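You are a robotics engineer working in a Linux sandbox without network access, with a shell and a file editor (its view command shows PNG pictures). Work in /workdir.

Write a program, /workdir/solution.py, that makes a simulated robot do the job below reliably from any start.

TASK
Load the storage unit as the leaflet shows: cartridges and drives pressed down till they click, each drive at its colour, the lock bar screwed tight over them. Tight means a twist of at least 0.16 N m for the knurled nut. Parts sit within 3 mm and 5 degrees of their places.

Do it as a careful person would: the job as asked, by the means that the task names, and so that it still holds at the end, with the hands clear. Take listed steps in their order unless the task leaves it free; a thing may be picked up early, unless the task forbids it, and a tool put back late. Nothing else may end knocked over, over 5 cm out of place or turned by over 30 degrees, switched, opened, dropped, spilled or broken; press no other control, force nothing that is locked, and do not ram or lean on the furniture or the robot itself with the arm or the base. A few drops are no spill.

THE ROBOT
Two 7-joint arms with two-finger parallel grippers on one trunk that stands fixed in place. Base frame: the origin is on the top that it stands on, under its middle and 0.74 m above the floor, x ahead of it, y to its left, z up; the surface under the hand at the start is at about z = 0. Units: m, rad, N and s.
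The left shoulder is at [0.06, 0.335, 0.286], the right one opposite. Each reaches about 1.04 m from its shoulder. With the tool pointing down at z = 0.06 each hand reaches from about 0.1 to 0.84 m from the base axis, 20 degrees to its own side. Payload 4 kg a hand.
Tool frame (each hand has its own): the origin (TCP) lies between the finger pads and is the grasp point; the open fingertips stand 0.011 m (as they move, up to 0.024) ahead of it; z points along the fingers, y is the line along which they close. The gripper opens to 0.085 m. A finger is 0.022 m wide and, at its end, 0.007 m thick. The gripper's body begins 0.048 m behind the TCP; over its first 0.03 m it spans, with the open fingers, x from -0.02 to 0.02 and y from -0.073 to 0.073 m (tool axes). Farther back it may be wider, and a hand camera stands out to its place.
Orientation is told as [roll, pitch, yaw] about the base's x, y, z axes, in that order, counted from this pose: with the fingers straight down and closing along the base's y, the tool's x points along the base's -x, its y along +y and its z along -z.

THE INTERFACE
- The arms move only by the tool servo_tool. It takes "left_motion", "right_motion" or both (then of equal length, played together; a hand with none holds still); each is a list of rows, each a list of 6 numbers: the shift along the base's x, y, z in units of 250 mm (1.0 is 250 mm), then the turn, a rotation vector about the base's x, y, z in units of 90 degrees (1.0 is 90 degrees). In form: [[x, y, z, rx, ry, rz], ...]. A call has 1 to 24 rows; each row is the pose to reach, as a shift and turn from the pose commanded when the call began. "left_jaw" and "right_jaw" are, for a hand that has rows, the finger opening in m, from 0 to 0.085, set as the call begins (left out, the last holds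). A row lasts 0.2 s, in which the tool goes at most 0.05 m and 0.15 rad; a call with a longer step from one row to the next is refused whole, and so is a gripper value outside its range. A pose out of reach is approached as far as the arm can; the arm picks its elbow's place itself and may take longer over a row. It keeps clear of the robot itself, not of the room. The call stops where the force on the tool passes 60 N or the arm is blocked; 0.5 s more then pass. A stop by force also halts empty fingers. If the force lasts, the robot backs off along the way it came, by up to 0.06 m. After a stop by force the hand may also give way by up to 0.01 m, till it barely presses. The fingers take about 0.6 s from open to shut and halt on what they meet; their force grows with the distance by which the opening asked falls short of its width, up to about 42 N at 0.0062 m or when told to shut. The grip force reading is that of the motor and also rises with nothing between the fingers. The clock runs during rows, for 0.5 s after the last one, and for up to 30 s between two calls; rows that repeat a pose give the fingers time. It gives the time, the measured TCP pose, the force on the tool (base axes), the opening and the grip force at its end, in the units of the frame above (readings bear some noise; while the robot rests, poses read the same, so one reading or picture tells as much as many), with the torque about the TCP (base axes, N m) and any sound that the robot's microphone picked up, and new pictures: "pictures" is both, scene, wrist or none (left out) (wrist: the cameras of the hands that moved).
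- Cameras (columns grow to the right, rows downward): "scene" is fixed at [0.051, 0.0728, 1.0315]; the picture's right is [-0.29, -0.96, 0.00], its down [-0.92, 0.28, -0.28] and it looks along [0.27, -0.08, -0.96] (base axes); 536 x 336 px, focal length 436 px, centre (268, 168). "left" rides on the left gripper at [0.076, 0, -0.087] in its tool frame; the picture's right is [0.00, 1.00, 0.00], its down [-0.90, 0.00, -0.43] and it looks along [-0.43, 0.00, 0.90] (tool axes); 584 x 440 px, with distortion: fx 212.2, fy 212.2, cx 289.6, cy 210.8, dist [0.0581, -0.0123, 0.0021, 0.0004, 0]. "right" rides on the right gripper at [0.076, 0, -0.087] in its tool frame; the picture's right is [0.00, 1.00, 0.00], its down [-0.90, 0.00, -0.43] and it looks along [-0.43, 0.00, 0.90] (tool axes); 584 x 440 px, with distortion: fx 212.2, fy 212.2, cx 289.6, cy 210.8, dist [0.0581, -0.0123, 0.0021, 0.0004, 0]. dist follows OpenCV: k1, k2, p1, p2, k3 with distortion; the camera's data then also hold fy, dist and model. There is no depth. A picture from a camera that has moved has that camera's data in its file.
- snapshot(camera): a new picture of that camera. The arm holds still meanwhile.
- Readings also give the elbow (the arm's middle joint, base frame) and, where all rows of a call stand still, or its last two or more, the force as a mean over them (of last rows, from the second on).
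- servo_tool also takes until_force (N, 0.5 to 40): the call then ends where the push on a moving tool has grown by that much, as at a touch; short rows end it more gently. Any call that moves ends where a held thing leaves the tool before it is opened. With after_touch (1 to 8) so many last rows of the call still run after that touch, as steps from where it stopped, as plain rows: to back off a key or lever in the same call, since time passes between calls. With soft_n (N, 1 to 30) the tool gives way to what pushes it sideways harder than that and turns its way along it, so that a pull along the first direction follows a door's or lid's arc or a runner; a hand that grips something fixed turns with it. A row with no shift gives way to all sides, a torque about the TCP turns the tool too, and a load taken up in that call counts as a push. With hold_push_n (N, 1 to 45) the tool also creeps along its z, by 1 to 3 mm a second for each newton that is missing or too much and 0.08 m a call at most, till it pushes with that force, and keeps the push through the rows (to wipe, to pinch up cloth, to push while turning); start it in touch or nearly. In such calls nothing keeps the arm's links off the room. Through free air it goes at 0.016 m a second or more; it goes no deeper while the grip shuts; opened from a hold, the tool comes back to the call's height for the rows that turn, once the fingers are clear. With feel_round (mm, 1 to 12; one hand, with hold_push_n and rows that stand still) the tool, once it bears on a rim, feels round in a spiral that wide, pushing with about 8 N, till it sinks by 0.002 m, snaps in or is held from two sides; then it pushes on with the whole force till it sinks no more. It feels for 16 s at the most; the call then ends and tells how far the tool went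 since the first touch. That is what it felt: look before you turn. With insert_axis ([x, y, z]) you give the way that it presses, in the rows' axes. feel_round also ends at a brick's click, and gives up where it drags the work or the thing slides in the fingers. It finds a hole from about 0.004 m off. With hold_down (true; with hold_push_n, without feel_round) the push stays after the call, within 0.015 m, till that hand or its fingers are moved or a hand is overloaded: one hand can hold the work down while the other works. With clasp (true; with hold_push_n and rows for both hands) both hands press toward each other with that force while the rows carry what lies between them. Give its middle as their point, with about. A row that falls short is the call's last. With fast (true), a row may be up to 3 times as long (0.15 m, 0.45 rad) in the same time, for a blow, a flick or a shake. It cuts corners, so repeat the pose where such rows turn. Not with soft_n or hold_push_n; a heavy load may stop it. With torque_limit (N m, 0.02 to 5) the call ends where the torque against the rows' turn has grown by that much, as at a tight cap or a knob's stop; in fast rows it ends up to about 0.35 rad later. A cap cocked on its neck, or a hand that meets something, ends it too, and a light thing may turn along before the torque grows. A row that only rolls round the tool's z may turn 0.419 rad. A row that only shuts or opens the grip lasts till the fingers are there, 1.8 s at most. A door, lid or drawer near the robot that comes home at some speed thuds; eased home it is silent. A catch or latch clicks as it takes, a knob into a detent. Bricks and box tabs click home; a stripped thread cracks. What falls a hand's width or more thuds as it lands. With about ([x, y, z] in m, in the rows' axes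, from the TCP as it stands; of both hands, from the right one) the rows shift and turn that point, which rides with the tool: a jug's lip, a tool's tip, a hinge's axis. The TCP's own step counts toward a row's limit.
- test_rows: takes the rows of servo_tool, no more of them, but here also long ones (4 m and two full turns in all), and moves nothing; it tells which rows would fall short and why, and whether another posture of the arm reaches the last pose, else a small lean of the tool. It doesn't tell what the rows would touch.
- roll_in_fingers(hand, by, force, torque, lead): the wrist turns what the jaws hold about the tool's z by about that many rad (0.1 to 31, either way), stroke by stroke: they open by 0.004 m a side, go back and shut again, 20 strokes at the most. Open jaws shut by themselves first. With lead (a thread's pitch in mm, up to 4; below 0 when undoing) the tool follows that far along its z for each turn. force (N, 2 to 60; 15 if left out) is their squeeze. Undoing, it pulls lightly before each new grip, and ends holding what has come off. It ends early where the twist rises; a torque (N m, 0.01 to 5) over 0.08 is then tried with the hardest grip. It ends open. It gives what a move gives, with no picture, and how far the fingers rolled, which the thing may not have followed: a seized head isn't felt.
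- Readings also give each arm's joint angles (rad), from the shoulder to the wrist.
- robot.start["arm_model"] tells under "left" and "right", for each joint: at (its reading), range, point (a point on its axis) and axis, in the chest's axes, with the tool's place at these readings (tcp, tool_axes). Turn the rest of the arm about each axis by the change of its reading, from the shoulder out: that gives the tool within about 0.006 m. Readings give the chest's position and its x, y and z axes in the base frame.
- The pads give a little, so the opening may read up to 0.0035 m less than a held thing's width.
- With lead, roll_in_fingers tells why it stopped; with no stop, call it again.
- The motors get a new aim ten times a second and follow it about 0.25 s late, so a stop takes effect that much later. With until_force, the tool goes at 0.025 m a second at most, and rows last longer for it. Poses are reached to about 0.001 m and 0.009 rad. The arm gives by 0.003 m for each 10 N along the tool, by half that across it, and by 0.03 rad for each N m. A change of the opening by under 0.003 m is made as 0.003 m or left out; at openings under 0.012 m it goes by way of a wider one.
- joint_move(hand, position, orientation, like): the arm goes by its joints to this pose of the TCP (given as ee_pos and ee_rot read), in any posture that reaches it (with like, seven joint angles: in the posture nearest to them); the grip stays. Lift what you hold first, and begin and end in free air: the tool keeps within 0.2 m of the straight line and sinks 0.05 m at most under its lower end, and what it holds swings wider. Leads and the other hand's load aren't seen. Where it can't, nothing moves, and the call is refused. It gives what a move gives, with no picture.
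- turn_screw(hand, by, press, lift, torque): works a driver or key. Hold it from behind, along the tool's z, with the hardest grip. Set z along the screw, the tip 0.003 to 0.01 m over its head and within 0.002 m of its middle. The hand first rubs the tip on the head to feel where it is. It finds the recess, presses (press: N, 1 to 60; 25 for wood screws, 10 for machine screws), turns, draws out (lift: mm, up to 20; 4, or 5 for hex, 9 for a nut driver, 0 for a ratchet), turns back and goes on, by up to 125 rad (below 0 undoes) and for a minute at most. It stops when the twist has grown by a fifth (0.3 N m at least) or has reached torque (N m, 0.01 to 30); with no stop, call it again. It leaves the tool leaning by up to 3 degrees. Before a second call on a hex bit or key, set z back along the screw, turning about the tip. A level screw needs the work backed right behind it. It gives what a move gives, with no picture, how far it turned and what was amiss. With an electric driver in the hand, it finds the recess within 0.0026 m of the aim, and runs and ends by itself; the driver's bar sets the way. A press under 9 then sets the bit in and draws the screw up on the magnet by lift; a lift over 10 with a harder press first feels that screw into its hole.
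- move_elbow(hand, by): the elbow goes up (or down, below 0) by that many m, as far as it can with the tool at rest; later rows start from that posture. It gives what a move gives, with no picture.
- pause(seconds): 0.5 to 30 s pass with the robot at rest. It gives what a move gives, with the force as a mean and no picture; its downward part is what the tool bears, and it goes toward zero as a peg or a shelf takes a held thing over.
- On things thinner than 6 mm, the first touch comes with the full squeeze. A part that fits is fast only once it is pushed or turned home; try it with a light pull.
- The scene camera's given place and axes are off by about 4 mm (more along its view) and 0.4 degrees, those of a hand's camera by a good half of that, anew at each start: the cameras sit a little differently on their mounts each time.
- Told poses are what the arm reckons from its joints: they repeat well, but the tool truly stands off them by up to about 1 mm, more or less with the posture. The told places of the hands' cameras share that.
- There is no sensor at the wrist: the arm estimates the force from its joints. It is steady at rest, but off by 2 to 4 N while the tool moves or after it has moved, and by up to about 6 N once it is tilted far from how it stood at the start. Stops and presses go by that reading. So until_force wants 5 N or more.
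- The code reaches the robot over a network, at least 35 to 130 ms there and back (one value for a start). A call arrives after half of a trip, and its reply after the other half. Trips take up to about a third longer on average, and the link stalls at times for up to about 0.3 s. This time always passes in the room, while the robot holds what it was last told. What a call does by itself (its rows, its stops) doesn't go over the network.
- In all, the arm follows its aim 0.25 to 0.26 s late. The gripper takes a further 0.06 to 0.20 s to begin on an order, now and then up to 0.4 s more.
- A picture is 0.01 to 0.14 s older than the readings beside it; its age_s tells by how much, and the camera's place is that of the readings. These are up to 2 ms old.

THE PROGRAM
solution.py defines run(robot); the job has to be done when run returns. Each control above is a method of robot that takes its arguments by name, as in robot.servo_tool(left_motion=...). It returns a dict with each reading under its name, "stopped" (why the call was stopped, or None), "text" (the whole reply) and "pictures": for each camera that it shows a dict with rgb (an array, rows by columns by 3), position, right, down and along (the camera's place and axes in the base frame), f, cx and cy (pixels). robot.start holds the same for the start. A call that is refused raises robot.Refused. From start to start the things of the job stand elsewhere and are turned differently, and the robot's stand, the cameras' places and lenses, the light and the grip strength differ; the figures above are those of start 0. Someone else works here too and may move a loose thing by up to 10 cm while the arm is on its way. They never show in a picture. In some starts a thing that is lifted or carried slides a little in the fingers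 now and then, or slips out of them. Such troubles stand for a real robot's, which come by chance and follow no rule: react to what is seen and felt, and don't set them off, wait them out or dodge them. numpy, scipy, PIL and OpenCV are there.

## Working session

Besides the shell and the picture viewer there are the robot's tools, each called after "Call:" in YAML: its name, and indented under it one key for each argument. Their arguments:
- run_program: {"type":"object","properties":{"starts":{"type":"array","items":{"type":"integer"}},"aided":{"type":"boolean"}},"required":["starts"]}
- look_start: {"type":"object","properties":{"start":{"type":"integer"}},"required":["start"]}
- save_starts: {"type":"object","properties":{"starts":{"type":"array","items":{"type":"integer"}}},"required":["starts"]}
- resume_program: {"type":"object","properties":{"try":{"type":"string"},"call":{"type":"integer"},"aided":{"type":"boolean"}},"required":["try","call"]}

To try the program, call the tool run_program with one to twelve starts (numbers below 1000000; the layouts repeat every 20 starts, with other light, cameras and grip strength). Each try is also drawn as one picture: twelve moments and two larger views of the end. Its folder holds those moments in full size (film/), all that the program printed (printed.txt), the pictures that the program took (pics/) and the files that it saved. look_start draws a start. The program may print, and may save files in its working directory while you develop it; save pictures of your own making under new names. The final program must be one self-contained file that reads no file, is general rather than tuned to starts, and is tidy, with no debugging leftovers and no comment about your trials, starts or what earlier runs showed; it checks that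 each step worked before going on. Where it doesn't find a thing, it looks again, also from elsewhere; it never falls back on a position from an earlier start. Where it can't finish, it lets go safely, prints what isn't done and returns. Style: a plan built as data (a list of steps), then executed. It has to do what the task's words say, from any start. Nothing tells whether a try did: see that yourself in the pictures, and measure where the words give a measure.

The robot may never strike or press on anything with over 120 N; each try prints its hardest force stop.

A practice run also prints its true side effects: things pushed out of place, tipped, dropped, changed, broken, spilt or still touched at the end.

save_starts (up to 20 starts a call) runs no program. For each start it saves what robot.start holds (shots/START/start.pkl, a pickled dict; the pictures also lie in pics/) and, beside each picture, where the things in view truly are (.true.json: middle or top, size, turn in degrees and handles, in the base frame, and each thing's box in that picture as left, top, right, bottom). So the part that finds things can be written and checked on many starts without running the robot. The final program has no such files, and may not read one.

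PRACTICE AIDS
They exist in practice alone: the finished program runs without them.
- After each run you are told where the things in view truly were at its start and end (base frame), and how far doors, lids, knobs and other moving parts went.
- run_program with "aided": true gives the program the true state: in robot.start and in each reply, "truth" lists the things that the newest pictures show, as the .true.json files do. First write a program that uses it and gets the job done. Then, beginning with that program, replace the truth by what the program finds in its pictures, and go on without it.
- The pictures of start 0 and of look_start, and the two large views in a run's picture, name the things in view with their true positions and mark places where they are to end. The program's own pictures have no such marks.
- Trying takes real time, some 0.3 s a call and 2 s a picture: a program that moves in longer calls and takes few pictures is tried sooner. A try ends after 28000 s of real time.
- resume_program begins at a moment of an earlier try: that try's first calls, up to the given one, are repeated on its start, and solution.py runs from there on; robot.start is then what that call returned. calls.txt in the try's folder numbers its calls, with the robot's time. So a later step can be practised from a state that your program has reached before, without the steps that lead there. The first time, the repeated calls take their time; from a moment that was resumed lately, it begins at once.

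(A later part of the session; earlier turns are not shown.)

```bash
cd /workdir && cat src/a_head.py; cat src/g_moves.py
```

```text
"""Loads the storage unit: two cartridges, four drives, the lock bar and its two nuts.

Every thing is a small model made of boxes and cylinders. The hand cameras find a thing
by its colours and then fit its edges to the picture; grips and set-down places are
chosen by their clearance in that model and by the arm's reach.
Units are metres and radians, except where a name or a comment says mm or degrees.
"""
import contextlib
import copy
import functools
import itertools
import warnings
from collections import Counter, namedtuple

import cv2
import numpy as np
from scipy.spatial.transform import Rotation

MM = 1e-3
EX, EY, EZ = np.eye(3)
DOWN = np.diag([-1.0, 1.0, -1.0])


class Trouble(Exception):
    """An attempt at a step has failed; the step may be tried again."""


# ---------------------------------------------------------------- poses

def pose(position=(0, 0, 0), axes=np.eye(3)):
    T = np.eye(4)
    T[:3, :3], T[:3, 3] = axes, position
    return T


def rotation(vector):
    return cv2.Rodrigues(np.asarray(vector, float))[0]


def turn(axis, degrees):
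    return rotation(unit(axis) * np.radians(degrees))


def unit(v):
    return v / (np.linalg.norm(v, axis=-1, keepdims=True) + 1e-20)


def inverse(T):
    return pose(-T[:3, :3].T @ T[:3, 3], T[:3, :3].T)


def apply(T, points):
    return np.asarray(points) @ T[:3, :3].T + T[:3, 3]


def shifted(T, by):
    return pose(T[:3, 3] + by, T[:3, :3])


def twisted(T, twist, about):
    """T shifted by twist[:3] and turned by the rotation vector twist[3:] about a point."""
    R = rotation(twist[3:])
    return pose(about + twist[:3] + R @ (T[:3, 3] - about), R @ T[:3, :3])


def rotation_between(A, B):
    return cv2.Rodrigues(B[:3, :3] @ A[:3, :3].T)[0].ravel()


def apart(A, B):
    """Distance (m) and angle (degrees) between two poses."""
    return np.linalg.norm(A[:3, 3] - B[:3, 3]), np.degrees(np.linalg.norm(rotation_between(A, B)))


def path_through(poses, step, turn_step):
    """Poses along the straight ways from the first pose through the others."""
    path = []
    for A, B in zip(poses, poses[1:]):
        twist = np.r_[B[:3, 3] - A[:3, 3], rotation_between(A, B)]
        count = int(max(np.linalg.norm(twist[:3]) / step, np.linalg.norm(twist[3:]) / turn_step)) + 1
        path += [twisted(A, twist * (i + 1) / count, A[:3, 3]) for i in range(count)]
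    return path


def swing(a, b):
    """The least rotation that takes the unit vector a to b."""
    axis = np.cross(a, b) + 1e-9 * np.cross(a, (1, 2, 3))
    return turn(axis, np.degrees(np.arctan2(np.linalg.norm(axis), a @ b)))


def angle(a, b):
    return np.degrees(np.arccos(np.clip(a @ b, -1, 1)))


def heading(T):
    return np.degrees(np.arctan2(T[1, 0], T[0, 0]))


def lean(T):
    """Degrees between a pose's z and straight up."""
    return angle(T[:3, 2], EZ)


def tool_down(position, yaw):
    return pose(position, turn(EZ, yaw) @ DOWN)


# ---------------------------------------------------------------- choosing a move

Move = namedtuple("Move", "purpose arm grip goal poses")
CARRY_ROOM = 12 * MM
SAG = 15 * MM               # how far a part may slide down in the fingers and still clear everything
UPRIGHT_MERIT = 0.45
CROSSING = 0.22             # how far a hand may go over to the other side
LONGEST_SHOVE, BEHIND = 0.12, 22 * MM       # a shove begins so far behind the part
MOST_TURN = 160             # degrees; nearer to a half turn it is unsure which way round the hand would go


def strain(arm, tool):
    """A rough cost of a pose for an arm: 0 in front of its shoulder with the camera toward the other arm."""
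    if arm.sign * tool[1, 3] < -CROSSING or not (arm.joints.spans(tool) and arm.joints.spans(raised(tool))):
        return np.inf
    easy = tool_down(arm.joints.shoulder + 0.3 * EX, arm.sign * 90)
    return 0.5 * np.linalg.norm((tool - easy)[:2, 3]) + apart(tool, easy)[1] / 1000


def best_of_each_kind(grips):
    return list({grip.kind: grip for grip in reversed(grips)}.values())


def route(shape, grip, start, end, things):
    """Tool poses that lift a part, carry it as low as is clear and lower it; None if the way is barred."""
    hand = gripper_points(grip.opening, grip.width)
    upward = (clearance(hand, path_through([raised(T), T], 0.015, 1)[:-1], things).min(initial=0) for T in (start, end))
    if apart(start, end)[1] > MOST_TURN or min(upward) < 0:
        return None
    load = np.vstack([hand, apply(inverse(grip.tool), shape.hull())])
    for height in np.arange(max(start[2, 3], end[2, 3]) + 0.02, 0.42, 0.015):
        lifted, over = raised(start, height), raised(end, height)
        across = [lifted] + path_through([lifted, over], 0.012, 0.1)
        if clearance(load, across, things, 2 * CARRY_ROOM).min() > CARRY_ROOM:
            return [start, shifted(lifted, SAG * EZ), shifted(over, SAG * EZ), end]
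    return None


def restings(shape, grips):
    """The ways to put a part down with these grips: merit, grip and pose, but for its yaw. A nut rights itself."""
    for index, group in itertools.groupby(sorted(grips, key=lambda g: g.kind), key=lambda g: g.kind[0]):
        group = list(group)
        for quarter, askew in itertools.product(range(4), (0, 25, -25) if shape.round else (0,)):
            level = turn(EY, 90 * quarter) @ shape.pinches[index][0][:3, :3].T
            T = pose(axes=turn(EY, askew) @ level)
            T = shifted(T, -lowest(shape, T) * EZ)
            stable = shape.round or any(abs(level[2] @ rest[2]) > 0.9 for rest in shape.rests)
            if level[2, 2] > 0.9 or stable and not askew:
                steep = [grip for grip in group if 180 - lean(T @ grip.tool) <= MOST_LEAN]
                for grip in best_of_each_kind(with_room(steep, T, [(SHAPES["table"], np.eye(4))])):
                    yield grip.merit + UPRIGHT_MERIT * T[2, 2] - abs(askew) / 250, grip, T


def set_downs(bench, arm, name, grip, resting, spots):
    """Poses in which a part so held can be put on the spots."""
    shape, things = SHAPES[name], bench.things(name)
    for spot in spots:
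        goals = [pose(axes=turn(EZ, yaw)) @ resting for yaw in range(0, 360, 30)]
        goals = [shifted(T, spot - apply(T, shape.middle) * (1, 1, 0)) for T in goals]
        strains = np.array([strain(arm, T @ grip.tool) for T in goals])
        goals = np.array(goals)[np.argsort(strains)[:min(7, np.isfinite(strains).sum())]]
        hand_room = clearance(gripper_points(grip.opening, grip.width), goals @ grip.tool, things)
        part_room = clearance(shape.hull(), goals, bench.things(name, "board", "table"))
        yield from goals[(hand_room > LEAST_ROOM) & (part_room > 8 * MM)][:4]


def direct_ways(bench, name, grips, place):
    """Arm, grip and goal for taking a part to its place in one go, best first."""
    shape, T, goal = SHAPES[name], bench.loose[name], bench.case @ place
    grips = [grip for grip in grips if -0.01 < grip.tool[2, 0] < 0.75 and grip.tool[2, 2] < 0]
    grips = best_of_each_kind(with_room(grips, goal, bench.things(name)))
    ways = [(strain(arm, T @ grip.tool) + 2 * strain(arm, goal @ flip @ grip.tool) - grip.merit, arm, grip, goal @ flip)
            for arm in bench.arms for grip in grips for flip in shape.flips if flip[2, 2] > 0]
    return [way[1:] for way in sorted(ways, key=lambda w: w[0])[:40] if way[0] < np.inf]


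def roundabout_ways(bench, name, grips, righting):
    """Arm, grip and goal for putting a part on a free spot; with `righting`, upright or a quarter turn nearer to it."""
    T, spots = bench.loose[name], bench.free_spots(name, bench.middle(name))
    ways = [(strain(arm, T @ grip.tool) - merit, arm, grip, resting)
            for merit, grip, resting in restings(SHAPES[name], grips)
            if (resting[2, 2] > min(T[2, 2], 0) + 0.5) == righting for arm in bench.arms]
    for cost, arm, grip, resting in sorted(ways, key=lambda w: w[0])[:60]:
        if cost < np.inf and arm.joints.posture([raised(T @ grip.tool), T @ grip.tool]) is not None:
            for goal in set_downs(bench, arm, name, grip, resting, spots):
                yield arm, grip, goal


def carries(purpose, bench, name, ways):
    """The moves for those ways that are clear and in reach."""
    for arm, grip, goal in itertools.islice(ways, 120):
        poses = route(SHAPES[name], grip, bench.loose[name] @ grip.tool, goal @ grip.tool, bench.things(name))
        if poses:
            poses = [raised(poses[1]), *poses, raised(poses[-1])]
            if arm.joints.posture(poses) is not None:
                yield Move(purpose, arm, grip, goal, poses)


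def slides_to_room(bench, name, grips):
    """Shifts along the floor after which more of the grips would have room, best first."""
    shape, T, things = SHAPES[name], bench.loose[name], bench.things(name)
    lifted, spots, rated = shifted(T, 2 * MM * EZ), bench.free_spots(name, bench.middle(name)), []
    least = min(0, clearance(shape.hull(), lifted, things)[0]) - 1 * MM
    for way in spokes(24):
        shifts = np.outer(np.arange(0.01, 0.205, 0.01), way)
        free = clearance(shape.hull(), [shifted(lifted, shift) for shift in shifts], things) > least
        free &= floor_under(bench.middle(name) + shifts, things) > lowest(shape, T) - 0.02
        options = []
        for shift in shifts[np.logical_and.accumulate(free)][2::3]:
            goal = shifted(T, shift)
            count = sum(any(strain(arm, goal @ grip.tool) < np.inf for arm in bench.arms)
                        for grip in with_room(grips, goal, things))
            aside = min(np.linalg.norm(bench.middle(name) + shift - spot) for spot in spots)
            if count:
                options.append((count / len(grips) - 3 * np.linalg.norm(shift) - aside, shift))
        rated += sorted(options, key=lambda o: -o[0])[:1]
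    return [shift * min(1, LONGEST_SHOVE / np.linalg.norm(shift)) for _, shift in sorted(rated, key=lambda r: -r[0])]


def shoves(bench, name, grips):
    """Moves in which the shut fingers push a part to where it can be gripped; the bar on its side is tipped over."""
    shape, T, things, hand = SHAPES[name], bench.loose[name], bench.things(name), gripper_points(0, 0)
    hull = apply(T, shape.hull())
    if grips:
        above_floor = with_room(grips, T, [(SHAPES["table"], pose(hull[:, 2].min() * EZ))])
        shifts, height = slides_to_room(bench, name, best_of_each_kind(above_floor)), hull[:, 2].min() + 4 * MM
    else:
        shifts, height = [s * 0.025 * unit(T[:3, 2] * (1, 1, 0)) for s in (1, -1)], hull[:, 2].max() - 6 * MM
    for shift in shifts:
        way, ways = unit(shift), []
        for aside, yaw, pitch in itertools.product((0, 12, -12, 24, -24), range(0, 360, 30), (0, 20, -20, 40, -40)):
            middle = bench.middle(name) + aside * MM * np.cross(EZ, way)
            met = hull[(np.abs((hull - middle) @ np.cross(EZ, way)) < 5 * MM) & (hull[:, 2] < height + 0.03)]
            if len(met):
                tips = np.r_[(middle + (((met - middle) @ way).min() - BEHIND) * way)[:2], height + abs(pitch) / 5 * MM]
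                axes = swing(EX, way) @ turn(EZ, yaw) @ turn(EY, pitch) @ DOWN
                start = pose(tips, axes) @ pose(-fingertip(0) * EZ)
                cost = abs(aside) / 30 + abs(pitch) / 200 + 0.1 * (yaw % 90 > 0)
                ways += [(cost + strain(arm, start) + strain(arm, shifted(start, shift)), arm, start)
                         for arm in bench.arms]
        ways = [w for w in sorted(ways, key=lambda w: w[0]) if w[0] < np.inf]
        room = clearance(hand, [start for _, _, start in ways], bench.things())
        for (_, arm, start), _ in itertools.islice(filter(lambda w: w[1] > LEAST_ROOM, zip(ways, room)), 25):
            end = shifted(start, shift + (BEHIND - 10 * MM) * way)
            poses = [raised(start), start, end, raised(end)]
            free = clearance(hand, path_through(poses, 0.01, 1), things).min() > LEAST_ROOM
            if free and arm.joints.posture(poses) is not None:
                yield Move("shove", arm, Grip(inverse(T) @ start, 0, 0, 0, None), shifted(T, shift), poses)


def moves(bench, name, place, detours=True):
    """The moves that bring a loose part on, best first. A detour must end where a better move can begin."""
    shape = SHAPES[name]
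    T = bench.loose[name] = max((bench.loose[name] @ flip for flip in shape.flips), key=lambda F: round(F[2, 2], 3))
    for straight in (True, False):
        every = [grip._replace(merit=grip.merit - 0.3 * max(0, bench.failures[name, grip.kind[0] // 2] - 1))
                 for grip in grips_on(shape, T, straight)]
        grips = with_room(every, T, bench.things(name))
        yield from carries("fit", bench, name, direct_ways(bench, name, grips, place))
    yield from carries("set down", bench, name, roundabout_ways(bench, name, grips, True))
    if detours:
        tried, later = [], copy.copy(bench)
        for move in carries("set down", bench, name, roundabout_ways(bench, name, grips, False)):
            if all(differ(shape, move.goal, goal, 0.03, 20) for goal in tried + [T]):
                tried.append(move.goal)
                later.loose = {**bench.loose, name: move.goal}
                if next(moves(later, name, place, False), None):
                    yield move
            if len(tried) > 8:
                break
        yield from shoves(bench, name, every)
```

```bash
cd /workdir && cat runs/032_start300/pics/391_left.json; echo; ls runs/032_start300/pics | grep png | tr '\n' ' '; echo; sed -n 1,30p runs/032_start300/calls.txt | tr '\n' ';'; echo; sed -n 340,396p runs/032_start300/calls.txt | tr '\n' ';'; echo; ls runs/032_start300/film; tail -2 runs/032_start300/calls.txt
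```

```text
{"position": [0.3556, -0.0927, 0.3624], "right": [-1.0, 0.001, -0.0051], "down": [-0.0013, 0.9036, 0.4282], "along": [0.0051, 0.4282, -0.9036], "f": 212.2, "cx": 289.6, "cy": 210.8, "fy": 212.2, "dist": [0.0581, -0.0123, 0.0021, 0.0004, 0], "model": "radial", "age_s": 0.046}
000_left.png 000_right.png 000_scene.png 007_right.png 011_right.png 018_right.png 024_right.png 032_left.png 037_left.png 043_left.png 049_left.png 057_right.png 063_right.png 069_right.png 076_right.png 082_right.png 091_left.png 097_left.png 103_left.png 111_right.png 113_right.png 118_right.png 120_right.png 128_right.png 138_right.png 141_right.png 151_right.png 156_right.png 169_right.png 180_right.png 183_right.png 193_right.png 202_right.png 205_right.png 217_right.png 222_right.png 227_right.png 233_right.png 238_right.png 243_right.png 245_right.png 255_right.png 260_right.png 275_left.png 286_left.png 288_left.png 301_right.png 306_right.png 312_right.png 319_left.png 325_left.png 330_left.png 335_left.png 337_left.png 346_left.png 351_left.png 357_left.png 369_left.png 380_left.png 382_left.png 391_left.png 401_right.png 406_right.png 411_right.png 416_right.png 426_right.png 431_right.png 436_right.png 442_right.png 447_right.png 452_right.png 457_right.png 459_right.png 469_right.png 479_right.png 481_right.png 490_right.png 495_right.png 508_right.png 520_left.png 522_left.png 531_left.png 537_left.png 551_right.png 562_left.png 564_left.png 573_left.png 578_left.png 593_right.png 603_right.png 605_right.png 613_right.png 618_right.png 623_right.png 636_right.png 648_left.png 650_left.png 659_left.png 664_left.png 681_right.png 708_right.png 710_right.png 719_right.png 724_right.png 729_right.png 743_right.png 770_right.png 775_right.png 780_right.png 
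1 2.1 s joint_move;2 2.2 s test_rows;3 4.3 s joint_move;4 4.3 s test_rows;5 5.1 s servo_tool;6 5.8 s servo_tool;7 8.7 s joint_move;8 8.7 s test_rows;9 9.8 s servo_tool;10 10.5 s servo_tool;11 11.7 s servo_tool;12 16.9 s joint_move;13 16.9 s test_rows;14 18.1 s servo_tool;15 18.8 s servo_tool;16 20.1 s servo_tool;17 24.9 s joint_move;18 24.9 s test_rows;19 25.9 s servo_tool;20 26.6 s servo_tool;21 28.0 s servo_tool;22 37.3 s joint_move;23 37.3 s test_rows;24 40.6 s joint_move;25 40.7 s test_rows;26 41.4 s servo_tool;27 42.2 s servo_tool;28 45.5 s joint_move;29 45.5 s test_rows;30 46.7 s servo_tool;
340 526.9 s servo_tool;341 527.9 s servo_tool;342 528.7 s servo_tool;343 529.4 s servo_tool;344 532.8 s servo_tool;345 533.7 s servo_tool;346 535.1 s servo_tool;347 536.9 s servo_tool;348 539.6 s servo_tool;349 540.4 s servo_tool;350 544.8 s servo_tool;351 546.5 s servo_tool;352 547.6 s servo_tool;353 553.1 s joint_move;354 553.2 s test_rows;355 556.5 s joint_move;356 556.5 s test_rows;357 557.2 s servo_tool;358 558.0 s servo_tool;359 558.8 s servo_tool;360 564.0 s joint_move;361 564.0 s test_rows;362 564.8 s servo_tool;363 565.5 s servo_tool;364 566.3 s servo_tool;365 570.8 s joint_move;366 570.8 s test_rows;367 571.6 s servo_tool;368 572.3 s servo_tool;369 573.9 s servo_tool;370 578.7 s joint_move;371 578.7 s test_rows;372 579.9 s servo_tool;373 580.6 s servo_tool;374 582.3 s servo_tool;375 583.1 s servo_tool;376 583.8 s servo_tool;377 585.0 s servo_tool;378 585.7 s servo_tool;379 590.8 s joint_move;380 590.8 s test_rows;381 592.1 s servo_tool;382 592.8 s servo_tool;383 593.6 s servo_tool;384 598.8 s joint_move;385 598.9 s test_rows;386 599.6 s servo_tool;387 600.4 s servo_tool;388 601.2 s servo_tool;389 605.7 s joint_move;390 605.7 s test_rows;391 606.5 s servo_tool;392 607.2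 s servo_tool;393 608.9 s servo_tool;394 617.5 s joint_move;395 617.6 s test_rows;396 618.3 s servo_tool;
00_0s.png
01_46s.png
02_104s.png
03_157s.png
04_219s.png
05_306s.png
06_470s.png
07_655s.png
08_808s.png
09_946s.png
10_1241s.png
11_1493s.png
723 1492.5 s joint_move
724 1492.5 s test_rows
```

```bash
cd /workdir && cat src/c_vision.py
```

```text
# ---------------------------------------------------------------- vision

class Camera:
    """A hand camera: its lens, and its place on the tool, which is measured on the case."""

    def __init__(self, picture, tool):
        told = pose(picture["position"], np.c_[picture["right"], picture["down"], picture["along"]])
        self.mount = inverse(tool) @ told
        self.mount[:3, :3] = Rotation.from_matrix(self.mount[:3, :3]).as_matrix()
        self.focal = np.array([picture["f"], picture.get("fy", picture["f"])])
        self.centre = np.array([picture["cx"], picture["cy"]]) - 0.5
        self.dist = np.array(picture.get("dist", np.zeros(5)), float)
        self.size = np.array(picture["rgb"].shape[1::-1])
        # Searches work on maps of half the picture's size, without its distortion.
        self.lens = np.r_[np.c_[np.diag(self.focal), self.centre] / 2, [EZ]]
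        u, v = np.meshgrid(*[np.arange(n // 2) + 0.5 for n in self.size])
        self.rays = np.dstack([u, v, np.ones_like(u)]) @ np.linalg.inv(self.lens).T

    def project(self, points):
        depth = np.maximum(points[..., 2], 1e-3)
        x, y = np.clip(points[..., 0] / depth, -2, 2), np.clip(points[..., 1] / depth, -2, 2)
        k1, k2, p1, p2, k3 = self.dist.tolist()
        r2 = x * x + y * y
        gain = 1 + r2 * (k1 + r2 * (k2 + r2 * k3))
        bent = np.stack([x * gain + 2 * p1 * x * y + p2 * (r2 + 2 * x * x),
                         y * gain + p1 * (r2 + 2 * y * y) + 2 * p2 * x * y], -1)
        return bent * self.focal + self.centre


def ramp(x, zero, one):
    return np.clip((x - zero) / (one - zero), 0, 1)


HUES = {"red": -31, "orange": -57, "yellow": -83, "green": -168, "blue": 121}      # degrees


def memberships(rgb, board, colours):
    """How well each pixel fits each of some colours (0 to 1), judged against the board's own colour."""
    r, g, b = np.moveaxis(np.log((rgb + 8) / (board + 8)), -1, 0)
    light, blue, red = (r + g + b) / 3, b - (r + g) / 2, r - g
    drab = ramp(np.abs(red + 0.03), 0.22, 0.13) * ramp(np.abs(blue - 0.1), 0.3, 0.2)
    neutral, black = drab * ramp(blue, 0.02, 0.06), drab * ramp(light, -0.8, -1.1)
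    dark, glare = np.maximum(black, neutral * ramp(light, -0.1, -0.3)), ramp(rgb.min(-1), 235, 250)
    found = {"dark": dark, "speck": dark, "grey": np.max([black, neutral, glare], axis=0),
             "white": np.maximum(neutral * ramp(light, -0.9, -0.6), glare)}
    tint = red + 0.06 + 1j * (blue - 0.17)
    vivid = ramp(np.abs(tint), 0.28, 0.45) * ramp(light, -1.7, -1.35)
    for name in HUES.keys() & set(colours):
        found[name] = vivid * ramp(np.abs(np.angle(tint / np.exp(1j * np.radians(HUES[name])), deg=True)), 16, 10)
    return np.stack([found[name] for name in colours])


def blurred(image, sigma):
    return cv2.GaussianBlur(image, (0, 0), sigma)


def grown(mask, pixels):
    return cv2.dilate(mask.astype(np.uint8), np.ones((2 * pixels + 1,) * 2, np.uint8)) > 0


class View:
    """A picture together with the pose of the hand that took it."""

    def __init__(self, camera, rgb, tool, opening):
        self.camera, self.tool, self.opening = camera, tool, opening
        self.rgb = np.asarray(rgb, np.float32)
        self.hand = (gripper_shape(opening), tool)

    @property
    def eye(self):
        return self.tool @ self.camera.mount

    def project(self, points):
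        return self.camera.project(apply(inverse(self.eye), points))

    def sample(self, pixels):
        pixels = pixels.astype(np.float32)
        return cv2.remap(self.rgb, pixels[..., 0], pixels[..., 1], cv2.INTER_CUBIC, borderMode=cv2.BORDER_REPLICATE)

    def shrunk(self, image):
        """A full-size image as a map."""
        u, v = np.moveaxis(self.camera.project(self.camera.rays).astype(np.float32), -1, 0)
        return cv2.remap(blurred(image, 0.7), u, v, cv2.INTER_LINEAR, borderMode=cv2.BORDER_REPLICATE)

    def expected(self, things):
        """Maps of the depth and the colour of the known things. Outside the picture the depth is 0."""
        rays = self.camera.rays.reshape(-1, 3) @ self.eye[:3, :3].T
        depth, colour = np.full(len(rays), 9, np.float32), np.zeros(len(rays), int)
        for shape, T in things + [self.hand]:
            origin, local = apply(inverse(T), self.eye[:3, 3]), rays @ T[:3, :3]
            hit = np.flatnonzero(ray_depth(origin, local, np.array([[shape.low, shape.high]]), MM)[0] < depth)
            depths = ray_depth(origin, local[hit], shape.boxes, MM / 2)
            colour[hit] = np.where(depths.min(0) < depth[hit], np.take(shape.colours, depths.argmin(0)), colour[hit])
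            depth[hit] = np.minimum(depth[hit], depths.min(0))
        pixels = self.camera.project(self.camera.rays)
        inside = np.pad(((pixels > 0) & (pixels < self.camera.size - 1)).all(-1)[1:-1, 1:-1], 1)
        return depth.reshape(inside.shape) * inside, colour.reshape(inside.shape) * inside

    def board_colour(self, behind):
        """The colour of the board; if its place isn't known yet, that of the most beige of the bright pixels."""
        small, on_board = self.shrunk(self.rgb), behind == COLOURS.index("board")
        if on_board.sum() > 200:
            return np.median(small[on_board], axis=0)
        bright = small[small.mean(-1) > np.percentile(small.mean(-1), 55)]
        blueness = bright[:, 2] / (bright[:, :2].mean(1) + 1)
        return np.median(bright[blueness < np.percentile(blueness, 35)], axis=0)

    def new_colours(self, behind, colours):
        """Per colour a map of what speaks for (+1) or against (-1) a new thing of it."""
        small = self.shrunk(self.rgb)
        maps = 2 * memberships(small, self.board_colour(behind), colours) - 1
        light = small.mean(-1) + 8
        stands_out = ramp(np.abs(np.log(light / cv2.medianBlur(light.clip(0, 255).astype(np.uint8), 61))), 0.12, 0.3)
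        filled = cv2.morphologyEx(light, cv2.MORPH_CLOSE, cv2.getStructuringElement(cv2.MORPH_ELLIPSE, (21, 21)))
        unknown, on_table = grown(behind == 0, 3), grown(behind == COLOURS.index("table"), 1)
        for i, name in enumerate(colours):
            if name in HUES:
                most = np.where(grown(behind == COLOURS.index(name), 1), 0, np.where(unknown, 0.6, 1))
            else:
                unlike = {"white": ["dark"], "speck": ["white"]}.get(name, []) + ["board", "table"]
                most = 1.0 - (unknown | grown(~np.isin(behind, [COLOURS.index(other) for other in unlike]), 1))
            if name in ("grey", "white"):
                most = np.where(on_table, most * stands_out, most)
            if name == "speck":
                most *= ramp(filled / light, 1.3, 1.8)
            maps[i] = np.minimum(maps[i], most)
        return maps.astype(np.float32)

    def new_edges(self, depth):
        """A map of the edges that no known thing accounts for: cosine and sine of twice their angle, strength."""
        smooth = blurred(self.rgb, 0.8)
        doubled = -((cv2.Sobel(smooth, -1, 1, 0) + 1j * cv2.Sobel(smooth, -1, 0, 1)) ** 2).sum(-1)
        ridges = cv2.Canny(smooth.astype(np.uint8), 10, 10, L2gradient=True) > 0
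        strength, phase = ridges * ramp(np.abs(doubled) ** 0.5, 15, 45), np.angle(doubled)
        field = np.dstack([np.cos(phase) * strength, np.sin(phase) * strength, strength])
        known = np.abs(cv2.Laplacian(1 / (depth + 0.01), -1)) > 0.01
        return self.shrunk(field.astype(np.float32)) * ~known[..., None]

    def edge_points(self, shape, T, things):
        """The points and tangents of the edges that this picture should show."""
        eye = apply(inverse(T), self.eye[:3, 3])
        edges = shape.edges
        sight = unit(eye - edges[:, :3])
        facing = np.sort([(edges[:, 6:9] * sight).sum(1), (edges[:, 9:12] * sight).sum(1)], axis=0)
        edges = edges[(facing[1] > 0.04) & ((facing[0] < 0) | (facing[0] > 0.1))]
        for foot, top, radius, solid in shape.cylinders:
            towards = (eye - foot) * (1, 1, 0)
            if np.linalg.norm(towards) > 1.5 * radius:
                for s in (1, -1):
                    out = turn(EZ, s * np.degrees(np.arccos(radius / np.linalg.norm(towards)))) @ unit(towards)
                    line = np.linspace(foot, top, 7)[1:-1] + radius * out
                    edges = np.vstack([edges, np.c_[line, np.tile([*EZ, *out, *out, solid], (5, 1))]])
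        own = edges[:, 12] == np.arange(len(shape.boxes))[:, None]
        seen = (own | (ray_depth(edges[:, :3], eye - edges[:, :3], shape.boxes, -MM / 4) > 1)).all(0)
        points, tangents = apply(T, edges[seen, :3]), edges[seen, 3:6] @ T[:3, :3].T
        pixels = self.project(points)
        seen = ((pixels > 6) & (pixels < self.camera.size - 6)).all(1)
        camera = self.eye[:3, 3]
        clear = points + 3 * MM * unit(camera - points)
        for other, at in things + [self.hand]:
            start, eye = (clear - at[:3, 3]) @ at[:3, :3], (camera - at[:3, 3]) @ at[:3, :3]
            span = np.vstack([start, eye])
            between = ((other.boxes[:, 0] < span.max(0) + MM) & (other.boxes[:, 1] > span.min(0) - MM)).all(1)
            if between.any():
                seen &= (ray_depth(start, eye - start, other.boxes[between], MM / 2) > 1).all(0)
        return points[seen], tangents[seen]

    def edge_offsets(self, points, tangents, reach):
        """For each edge point: its normal in the picture, the way to the edge along it, and its contrast."""
        pixels = self.project(points)
        along = unit(self.project(points + MM * tangents) - pixels)
        normals = along[:, ::-1] * (-1, 1)
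        steps = np.arange(-reach - 1, reach + 1.01, 0.25)
        line = pixels[:, None] + steps[:, None] * normals[:, None]
        profile = sum(self.sample(line + k * along[:, None]) for k in (-1, 0, 1)) / 3
        slope, steps = np.linalg.norm(profile[:, 4:] - profile[:, :-4], axis=2), steps[3:-3]
        before, here, after = slope[:, :-2], slope[:, 1:-1], slope[:, 2:]
        peaks = (here >= before) & (here > after)
        best = (peaks * np.sqrt(here) * np.exp(-0.5 * (steps / (0.7 * reach)) ** 2)).argmax(1)
        before, here, after, peak = (v[np.arange(len(points)), best] for v in (before, here, after, peaks))
        offsets = steps[best] + np.clip(0.125 * (before - after) / (before - 2 * here + after - 1e-6), -0.2, 0.2)
        return normals, offsets, here * peak


FREE = np.array([8 * MM] * 3 + [0.15] * 3)
LEANING = np.array([8 * MM, 8 * MM, 0.2 * MM, 0.15, 0.15, 0.15])
UPRIGHT = np.array([8 * MM] * 3 + [1e-5, 1e-5, 0.15])
RESTING = np.array([8 * MM, 8 * MM, 1e-5, 1e-5, 1e-5, 0.15])


def fit(views, shape, T, things, slack, axes=np.eye(3), reaches=(4, 3, 2, 1.5, 1.5), calibrate=False):
    """Moves a pose till the thing's edges lie on the pictures' edges.

    `slack` is how far it may be off along and about `axes`. With `calibrate` the camera's
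    place on the tool is fitted too. Gives the pose and the share of edges that were found.
    """
    frame = np.kron(np.eye(2), axes)
    stiffness = np.diag(1 / np.r_[slack, [4 * MM] * 3, [0.01] * 3 if calibrate else [1.0] * 3] ** 2)
    moved, support = np.zeros(12), 0.0
    for reach in reaches:
        rows, offsets, contrasts, about = [], [], [], apply(T, shape.middle)
        for view in views:
            points, tangents = view.edge_points(shape, T, things)
            if len(points):
                normals, offset, contrast = view.edge_offsets(points, tangents, reach)
                pixels = view.project(points)
                pull = np.stack([((view.project(points + 1e-5 * e) - pixels) * normals).sum(1) / 1e-5
                                 for e in np.eye(3)], 1)
                on_thing = np.c_[pull, np.cross(points - about, pull)] @ frame
                on_eye = -np.c_[pull, np.cross(points - view.eye[:3, 3], pull)] @ np.kron(np.eye(2), view.tool[:3, :3])
                rows.append(np.c_[on_thing, on_eye * calibrate])
                offsets.append(offset)
                contrasts.append(contrast)
        if sum(map(len, rows)) < 15:
            return T, 0.0
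        rows, offsets, contrasts = np.vstack(rows), np.concatenate(offsets), np.concatenate(contrasts)
        trust, step = ramp(contrasts, 5, 25), np.zeros(12)
        for _ in range(4):
            weights = trust / (1 + ((offsets - rows @ step) / (0.3 * reach)) ** 2)
            step = np.linalg.solve(rows.T * weights @ rows + stiffness, rows.T * weights @ offsets - stiffness @ moved)
        moved += step
        T = twisted(T, frame @ step[:6], about)
        if calibrate:
            camera = views[0].camera
            camera.mount = twisted(camera.mount, step[6:], camera.mount[:3, 3])
        support = np.mean((contrasts > 8) & (np.abs(offsets - rows @ step) < 0.9))
    return T, support


def best_fit(views, shape, starts, things, slack, **options):
    """Of the fits from several starting poses, the one that finds most edges."""
    return max((fit(views, shape, T, things, slack, **options) for T in starts), key=lambda f: f[1])


CHANCE = np.random.default_rng(0)
EDGE_WEIGHT = 3.5


class Clues:
    """Scores poses of a thing by how well its colours and edges match what is new in some pictures."""

    def __init__(self, views, shape, things):
        self.shape, self.views = shape, views
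        self.skin = shape.skin.astype(np.float32)
        palette, self.tones = np.unique(shape.skin[:, 7].astype(int), return_inverse=True)
        self.edges = shape.edges[::1 + len(shape.edges) // 130].astype(np.float32)
        self.depths, behind = zip(*(view.expected(things) for view in views))
        self.colours = [view.new_colours(known, [COLOURS[i] for i in palette]) for view, known in zip(views, behind)]
        self.fields = [view.new_edges(depth) for view, depth in zip(views, self.depths)]
        self.lenses = [view.camera.lens @ inverse(view.eye)[:3] for view in views]
        self.spread_maps = {}

    def spread_out(self, index, spread):
        """One picture's maps, with colours and edges reaching `spread` pixels farther, for rough poses."""
        if (index, spread) not in self.spread_maps:
            reach, sigma = np.ones((2 * (spread // 2) + 1,) * 2), 0.6 + spread / 2
            colours = np.array([blurred(cv2.dilate(m, reach), 0.6 + spread / 3) for m in self.colours[index]])
            cosines, sines, strength = cv2.split(blurred(self.fields[index], sigma) * 5 * float(np.hypot(sigma, 0.5)))
            strength = np.maximum(strength, 1)
            self.spread_maps[index, spread] = colours, cosines / strength, sines / strength
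        return self.spread_maps[index, spread]

    def mapped(self, index, poses, points, weight=1):
        """Points (or directions, with weight 0) of a thing in these poses, in a map's homogeneous coordinates."""
        rows = (self.lenses[index] @ poses).transpose(1, 0, 2).reshape(-1, 4).astype(np.float32)
        return (rows[:, :3] @ points.T + weight * rows[:, 3:]).reshape(3, len(poses), -1)

    def sighted(self, index, poses, points):
        """Where the points of a thing in these poses fall on a map, and whether known things leave them in sight."""
        x, y, z = self.mapped(index, poses, points)
        depth, z = self.depths[index], np.maximum(z, 0.02)
        u, v, (rows, columns) = x / z, y / z, depth.shape
        cells = v.astype(np.int32).clip(0, rows - 1) * columns + u.astype(np.int32).clip(0, columns - 1)
        return cells, z < depth.take(cells) + 6 * MM, u, v

    def facing(self, index, poses, points, normals):
        eyes = np.einsum("pij,pi->pj", poses[:, :3, :3], self.views[index].eye[:3, 3] - poses[:, :3, 3])
        distances = np.linalg.norm(eyes - self.shape.middle, axis=1, keepdims=True)
        return np.float32(np.c_[eyes, -np.ones(len(eyes))] / distances) @ np.c_[normals, (points * normals).sum(1)].T

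    def painted(self, index, poses, spread):
        """For each point of the skin: how its colour matches, and how much of it shows."""
        skin, colours = self.skin, self.spread_out(index, spread)[0]
        cells, shown, _, _ = self.sighted(index, poses, skin[:, :3])
        areas = np.maximum(self.facing(index, poses, skin[:, :3], skin[:, 3:6]), 0) * shown * skin[:, 6]
        return colours.take(cells + self.tones.astype(np.int32) * colours[0].size), areas

    def outlined(self, index, poses, spread):
        """For each point of the edges: how well the picture has an edge there that runs the same way."""
        points, (_, cosines, sines) = self.edges[:, :3], self.spread_out(index, spread)
        cells, shown, u, v = self.sighted(index, poses, points)
        dx, dy, dz = self.mapped(index, poses, self.edges[:, 3:6], 0)
        shown &= np.maximum(*(self.facing(index, poses, points, self.edges[:, i:i + 3]) for i in (6, 9))) > 0.1
        du, dv = dx - u * dz, dy - v * dz
        along = cosines.take(cells) * (du * du - dv * dv) + sines.take(cells) * 2 * du * dv
        return shown * along / (du * du + dv * dv + 400)

    def __call__(self, poses, spread=0):
        total = np.zeros(len(poses))
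        for index, first in itertools.product(range(len(self.views)), range(0, len(poses), 100)):
            some = poses[first:first + 100]
            match, areas = self.painted(index, some, spread)
            total[first:first + 100] += 4 * (match * areas).sum(1) / self.skin[:, 6].sum()
            total[first:first + 100] += EDGE_WEIGHT * self.outlined(index, some, spread).mean(1)
        return total / len(self.views)

    def identity(self, T):
        """How well the thing's most telling colour shows where it should, from -1 to 1."""
        match, areas = np.hstack([self.painted(index, T[None], 2) for index in range(len(self.views))])
        areas = areas * (self.tones == self.tones.max())
        return (match * areas).sum() / (areas.sum() + 50 * MM * MM)

    def likely(self, spots, count):
        """Those of the spots around which the pictures show most of the thing's most telling colour."""
        total = np.zeros(len(spots))
        low, high = self.shape.telling()
        for index, maps in enumerate(self.colours):
            match, sigma = maps[-1], 130 * (high - low).min()
            around = blurred(np.maximum(match, 0), 3 * sigma)
            votes = blurred(np.maximum(match, 0.1 * match + 0.1), sigma) - 0.5 * around
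            nearer = spots + (high - low).max() / 2 * unit(self.views[index].eye[:3, 3] - spots)
            cells, shown, _, _ = self.sighted(index, np.eye(4)[None], nearer.astype(np.float32))
            total += (votes.take(cells) * shown)[0]
        return spots[np.argsort(0.3 * spots[:, 2] - total)[:count]]

    def climb(self, poses, slack, spread=0, rounds=8, count=80):
        """A random search around each of some poses, in ever smaller steps."""
        for scale in 0.75 ** np.arange(rounds):
            size = (len(poses), count, 6)
            twists = CHANCE.normal(size=size) * slack * scale * (CHANCE.random(size) < 0.4)
            twists[:, 0] = 0
            tries, twists = np.repeat(np.array(poses), count, axis=0), twists.reshape(-1, 6)
            pivots = tries[:, :3, :3] @ CHANCE.choice(self.edges[:, :3], len(tries))[..., None]
            turns = Rotation.from_rotvec(twists[:, 3:]).as_matrix()
            tries[:, :3, 3] += twists[:, :3] + (pivots - turns @ pivots)[..., 0]
            tries[:, :3, :3] = turns @ tries[:, :3, :3]
            poses = tries[self(tries, spread).reshape(size[:2]).argmax(1) + count * np.arange(len(poses))]
        return poses

    def best(self, poses, count, spread=0):
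        """The best of some poses, leaving out those that are much like a better one."""
        chosen = []
        for T in poses[np.argsort(-self(poses, spread))[:1000]]:
            if len(chosen) < count and all(differ(self.shape, T, other, 0.012, 22) for other in chosen):
                chosen.append(T)
        return chosen


Sighting = namedtuple("Sighting", "pose support flat")
LEAST_SUPPORT = 0.5
LEANINGS = (*(turn(EX, a) for a in (20, 45, 70, 110, 135, 160)), *(turn(EY, a) for a in (30, 60, 120, 150)))
SKEWS = tuple(turn(EX, a) @ turn(EZ, b) for a in (30, 60, 90, 120, 150) for b in (35, -35, 65, -65))


def lowest(shape, T):
    return apply(T, shape.hull())[:, 2].min()


def settled(shape, T, things):
    """The nearest pose that rests flat on what is under it, or None if T clearly leans or hovers."""
    up = T[2, :3]
    axis = np.eye(3)[np.abs(up).argmax()] * np.sign(up[np.abs(up).argmax()])
    if shape.round and abs(up[2]) < 0.7:
        axis = unit(up * (1, 1, 0))
    if angle(up, axis) > (40 if shape.round else 20):
        return None
    R = swing(T[:3, :3] @ axis, EZ) @ T[:3, :3]
    T = pose(apply(T, shape.middle) - R @ shape.middle, R)
    foot, floors = lowest(shape, T), floor_under(apply(T, shape.hull()), things).round(4)
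    for level in sorted(np.unique(floors), key=lambda level: abs(level - foot)):
        borne = (shape.hull()[floors == level] - shape.middle) @ R[:2].T @ spokes(16)[:, :2].T
        if abs(level - foot) < 10 * MM and borne.max(0).min() > -2 * MM:
            return shifted(T, (level - foot) * EZ)
    return None


def bearing(shape, T, things):
    """T raised or lowered a little, so that it just bears on something."""
    poses = [shifted(T, lift * MM * EZ) for lift in np.arange(-12, 12, 0.5)]
    under = [(other, at) for other, at in things
             if other.firm or clearance(shape.hull(), poses, [(other, at)]).max() > 0]
    room = clearance(shape.hull(), poses, under)
    return poses[np.argmax(room >= min(0, room.max()) - 0.5 * MM)]


def free_fit(views, shape, T, things):
    """The edge fit of a thing that may be turned any way, begun anew nearby while it fits only fairly."""
    middle = apply(T, shape.middle)
    # A round thing looks much the same when it is tilted to the other side of the line of sight.
    starts = [T] + [twisted(T, np.r_[0, 0, 0, 0.55 * axis], middle) for axis in spokes(6) if shape.round]
    best = best_fit(views, shape, starts, things, FREE)
    for _ in range(0 if shape.round else 8):
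        if 0.4 < best[1] < 0.85:
            start = twisted(best[0], CHANCE.normal(size=6) * FREE / 4, middle)
            best = max(best, fit(views, shape, start, things, FREE), key=lambda f: f[1])
    return best


def refine(views, shape, T, things):
    """The edge fit of a loose thing. It is taken to rest flat unless leaning fits clearly better."""
    options = [(0, Sighting(T, 0.0, False))]

    def consider(bonus, at, support, flat):
        sunk = -clearance(shape.hull(), at, [(other, place) for other, place in things if other.firm])[0] / MM
        if clearance(shape.middle[None], at, things)[0] >= 0:
            options.append((bonus + support - 0.05 * max(0, sunk - 1) - (sunk > 3), Sighting(at, support, flat)))

    def consider_flat(start):
        flat = settled(shape, start, things)
        if flat is not None:
            # An overturned nut shows all the edges of an upright one, and its collar besides.
            consider(0.16 + 0.12 * (shape.round and lean(flat) > 135), *fit(views, shape, flat, things, RESTING), True)

    ways_up = (T, T @ overturned(shape.high[2] / MM)) if shape.round else (T,)
    for way_up in ways_up:
        consider_flat(way_up)
    for way_up in ways_up if max(merit for merit, _ in options) < 1.03 else ():
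        free, support = free_fit(views, shape, way_up, things)
        consider(0, free, support, False)
        consider_flat(free)
        for _ in range(2):
            free, support = fit(views, shape, bearing(shape, free, things), things, LEANING, reaches=(3, 2, 1.5))
        consider(0.05, free, support, False)
    return max(options, key=lambda option: option[0])[1]


def laid_out(shape, rest, anchors, count):
    """Poses in which a thing, turned as `rest` and to any side, has its telling colour at some of the anchors."""
    batches, odds = [], 1 / (np.arange(len(anchors)) + count / 3)
    for yaw in np.arange(0, 360 if abs(rest[2, 2]) < 0.99 else 1 if shape.round else 180, 15):
        chosen = CHANCE.choice(anchors, min(count, len(anchors)), replace=False, p=odds / odds.sum())
        batch = np.tile(pose(axes=turn(EZ, yaw) @ rest), (len(chosen), 1, 1))
        batch[:, :3, 3] = chosen - batch[0, :3, :3] @ shape.telling().mean(0)
        batches.append(batch)
    return np.concatenate(batches)


def resting_guesses(clues, spots):
    """Poses that rest flat on the spots."""
    shape, batches = clues.shape, []
    for rest in shape.rests:
        height = -lowest(shape, pose(-rest @ shape.telling().mean(0), rest))
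        count = 4000 if shape.round and abs(rest[2, 2]) > 0.99 else 150
        batches.append(laid_out(shape, rest, clues.likely(spots + height * EZ, count), count))
    rough = clues.best(np.concatenate(batches), 30, 2)
    return clues.best(clues.climb(clues.climb(rough, RESTING, 2, 4, 40), RESTING / 3, 0, 4, 40), 6)


def leaning_guesses(clues, spots):
    """Poses that are turned any way, anywhere over the spots."""
    shape = clues.shape
    heights = np.arange(7 * MM, CASE_TOP + 0.05 + np.ptp(shape.corners(), axis=0).max(), 7 * MM)
    layers = [np.vstack([spots * (1, 1, 0) + z * EZ for z in some]) for some in np.array_split(heights, 8)]
    anchors = clues.likely(np.vstack([clues.likely(layer, 600) for layer in layers]), 600)
    turns = LEANINGS if shape.round else LEANINGS + SKEWS
    rough = clues.best(np.concatenate([laid_out(shape, rest, anchors, 100) for rest in shape.rests + turns]), 40, 3)
    wide = FREE * (1, 1, 1, 1.5, 1.5, 1.5)
    return clues.best(clues.climb(clues.best(clues.climb(rough, wide, 2, 6), 15, 1), wide / 2, 0, 10), 6)


def search(views, shape, things, spots, enough):
    """Looks for a loose thing that lies or leans on the given spots of floor. Gives its pose, or None.

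    The search ends at a pose that rests flat and has the edge support `enough`.
    """
    clues, found, tried = Clues(views, shape, things), [], []
    for guesses in (resting_guesses, leaning_guesses):
        poses = np.array(guesses(clues, spots))
        if not shape.round:
            poses = np.r_[poses, poses @ overturned(shape.high[2] / MM)]
        scores = clues(poses, 1)
        for T in poses[scores > max(0.15, scores.max() / 2)]:
            if not all(differ(shape, T, other, 2 * MM, 4) for other in tried):
                continue
            sighting = refine(views, shape, T, things)
            tried += [T, sighting.pose]
            score, identity = clues(sighting.pose[None])[0], clues.identity(sighting.pose)
            support = sighting.support - 0.1 * (not sighting.flat)
            log('guess', guesses.__name__, apply(sighting.pose, shape.middle), lean(sighting.pose), sighting.flat, sighting.support, score, identity)
            if support > (LEAST_SUPPORT if identity > 0.4 else 0.7) and score > 0.2 and identity > -0.4:
                found.append((score / 3 + support, sighting.pose))
                if sighting.flat and support > enough and identity > 0.4:
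                    return sighting.pose
    return max(found, key=lambda f: f[0], default=(0, None))[1]


def differ(shape, A, B, distance, degrees):
    A = shape.like(A, B)
    return np.linalg.norm(apply(A, shape.middle) - apply(B, shape.middle)) > distance or apart(A, B)[1] > degrees


def fit_case(views, shape, T, things, slack):
    """The edge fit of the case, also begun a little aside, since its bays look alike."""
    best = fit(views, shape, T, things, slack, reaches=(5, 4, 3, 2, 1.5))
    for _ in range(3):
        if best[1] > 0.85:
            break
        starts = [shifted(best[0], (x * MM, y * MM, 0)) for x in (-9, 0, 9) for y in (-24, -12, 0, 12, 24)]
        found = best_fit(views, shape, starts, things, slack, reaches=(6, 4, 3, 2, 1.5))
        if found[1] < best[1] + 0.01:
            break
        best = found
    return best


def find_case(views):
    """The case as the large dark block with bays in its top. Gives its pose and edge support."""
    clues = Clues(views, SHAPES["case"], [(SHAPES[name], np.eye(4)) for name in ("table", "trunk")])
    grid = itertools.product(np.arange(0.18, 0.56, 0.02), np.arange(-0.36, 0.3, 0.02), range(-40, 41, 10))
    poses = np.array([pose((x, y, 0), turn(EZ, yaw)) for x, y, yaw in grid])
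    guesses = clues.best(clues.climb(clues.climb(clues.best(poses, 12, 4), RESTING, 3), RESTING / 2, 1), 3)
    return max((fit_case(views, SHAPES["case"], T, [], UPRIGHT) for T in guesses), key=lambda f: f[1])


def calibrate(views, T, things):
    """Measures where the camera sits on the tool, from views of the case with the hand turned differently."""
    singly = [fit_case([view], SHAPES["case"], T, things, UPRIGHT)[0] for view in views]
    rows = np.vstack([np.c_[np.eye(2), -view.tool[:2, :2]] for view in views])
    solution = np.linalg.lstsq(rows, np.concatenate([S[:2, 3] for S in singly]), rcond=None)[0]
    camera = views[0].camera
    camera.mount = shifted(camera.mount, (*solution[2:], np.mean([S[2, 3] for S in singly])))
    return fit(views, SHAPES["case"], pose((*solution[:2], 0), singly[0][:3, :3]), things, RESTING,
               reaches=(3, 3, 2, 2, 1.5, 1.5), calibrate=True)


def read_labels(view, case, things):
    """The colours of the drive bays' labels on the case's front, in the order of DRIVE_BAYS; None if unclear."""
    patches = np.array([[(-52, y + dy, z) for dy in (-4, 0, 4) for z in (72, 75)] for y in DRIVE_BAYS]) * MM
    board = view.board_colour(view.expected(things)[1])
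    votes = memberships(view.sample(view.project(apply(case, patches))).clip(0), board, DRIVES).mean(-1)
    order = [DRIVES[i] for i in votes.argmax(0)]
    return order if votes.max(0).min() > 0.3 and len(set(order)) == len(DRIVES) else None
```

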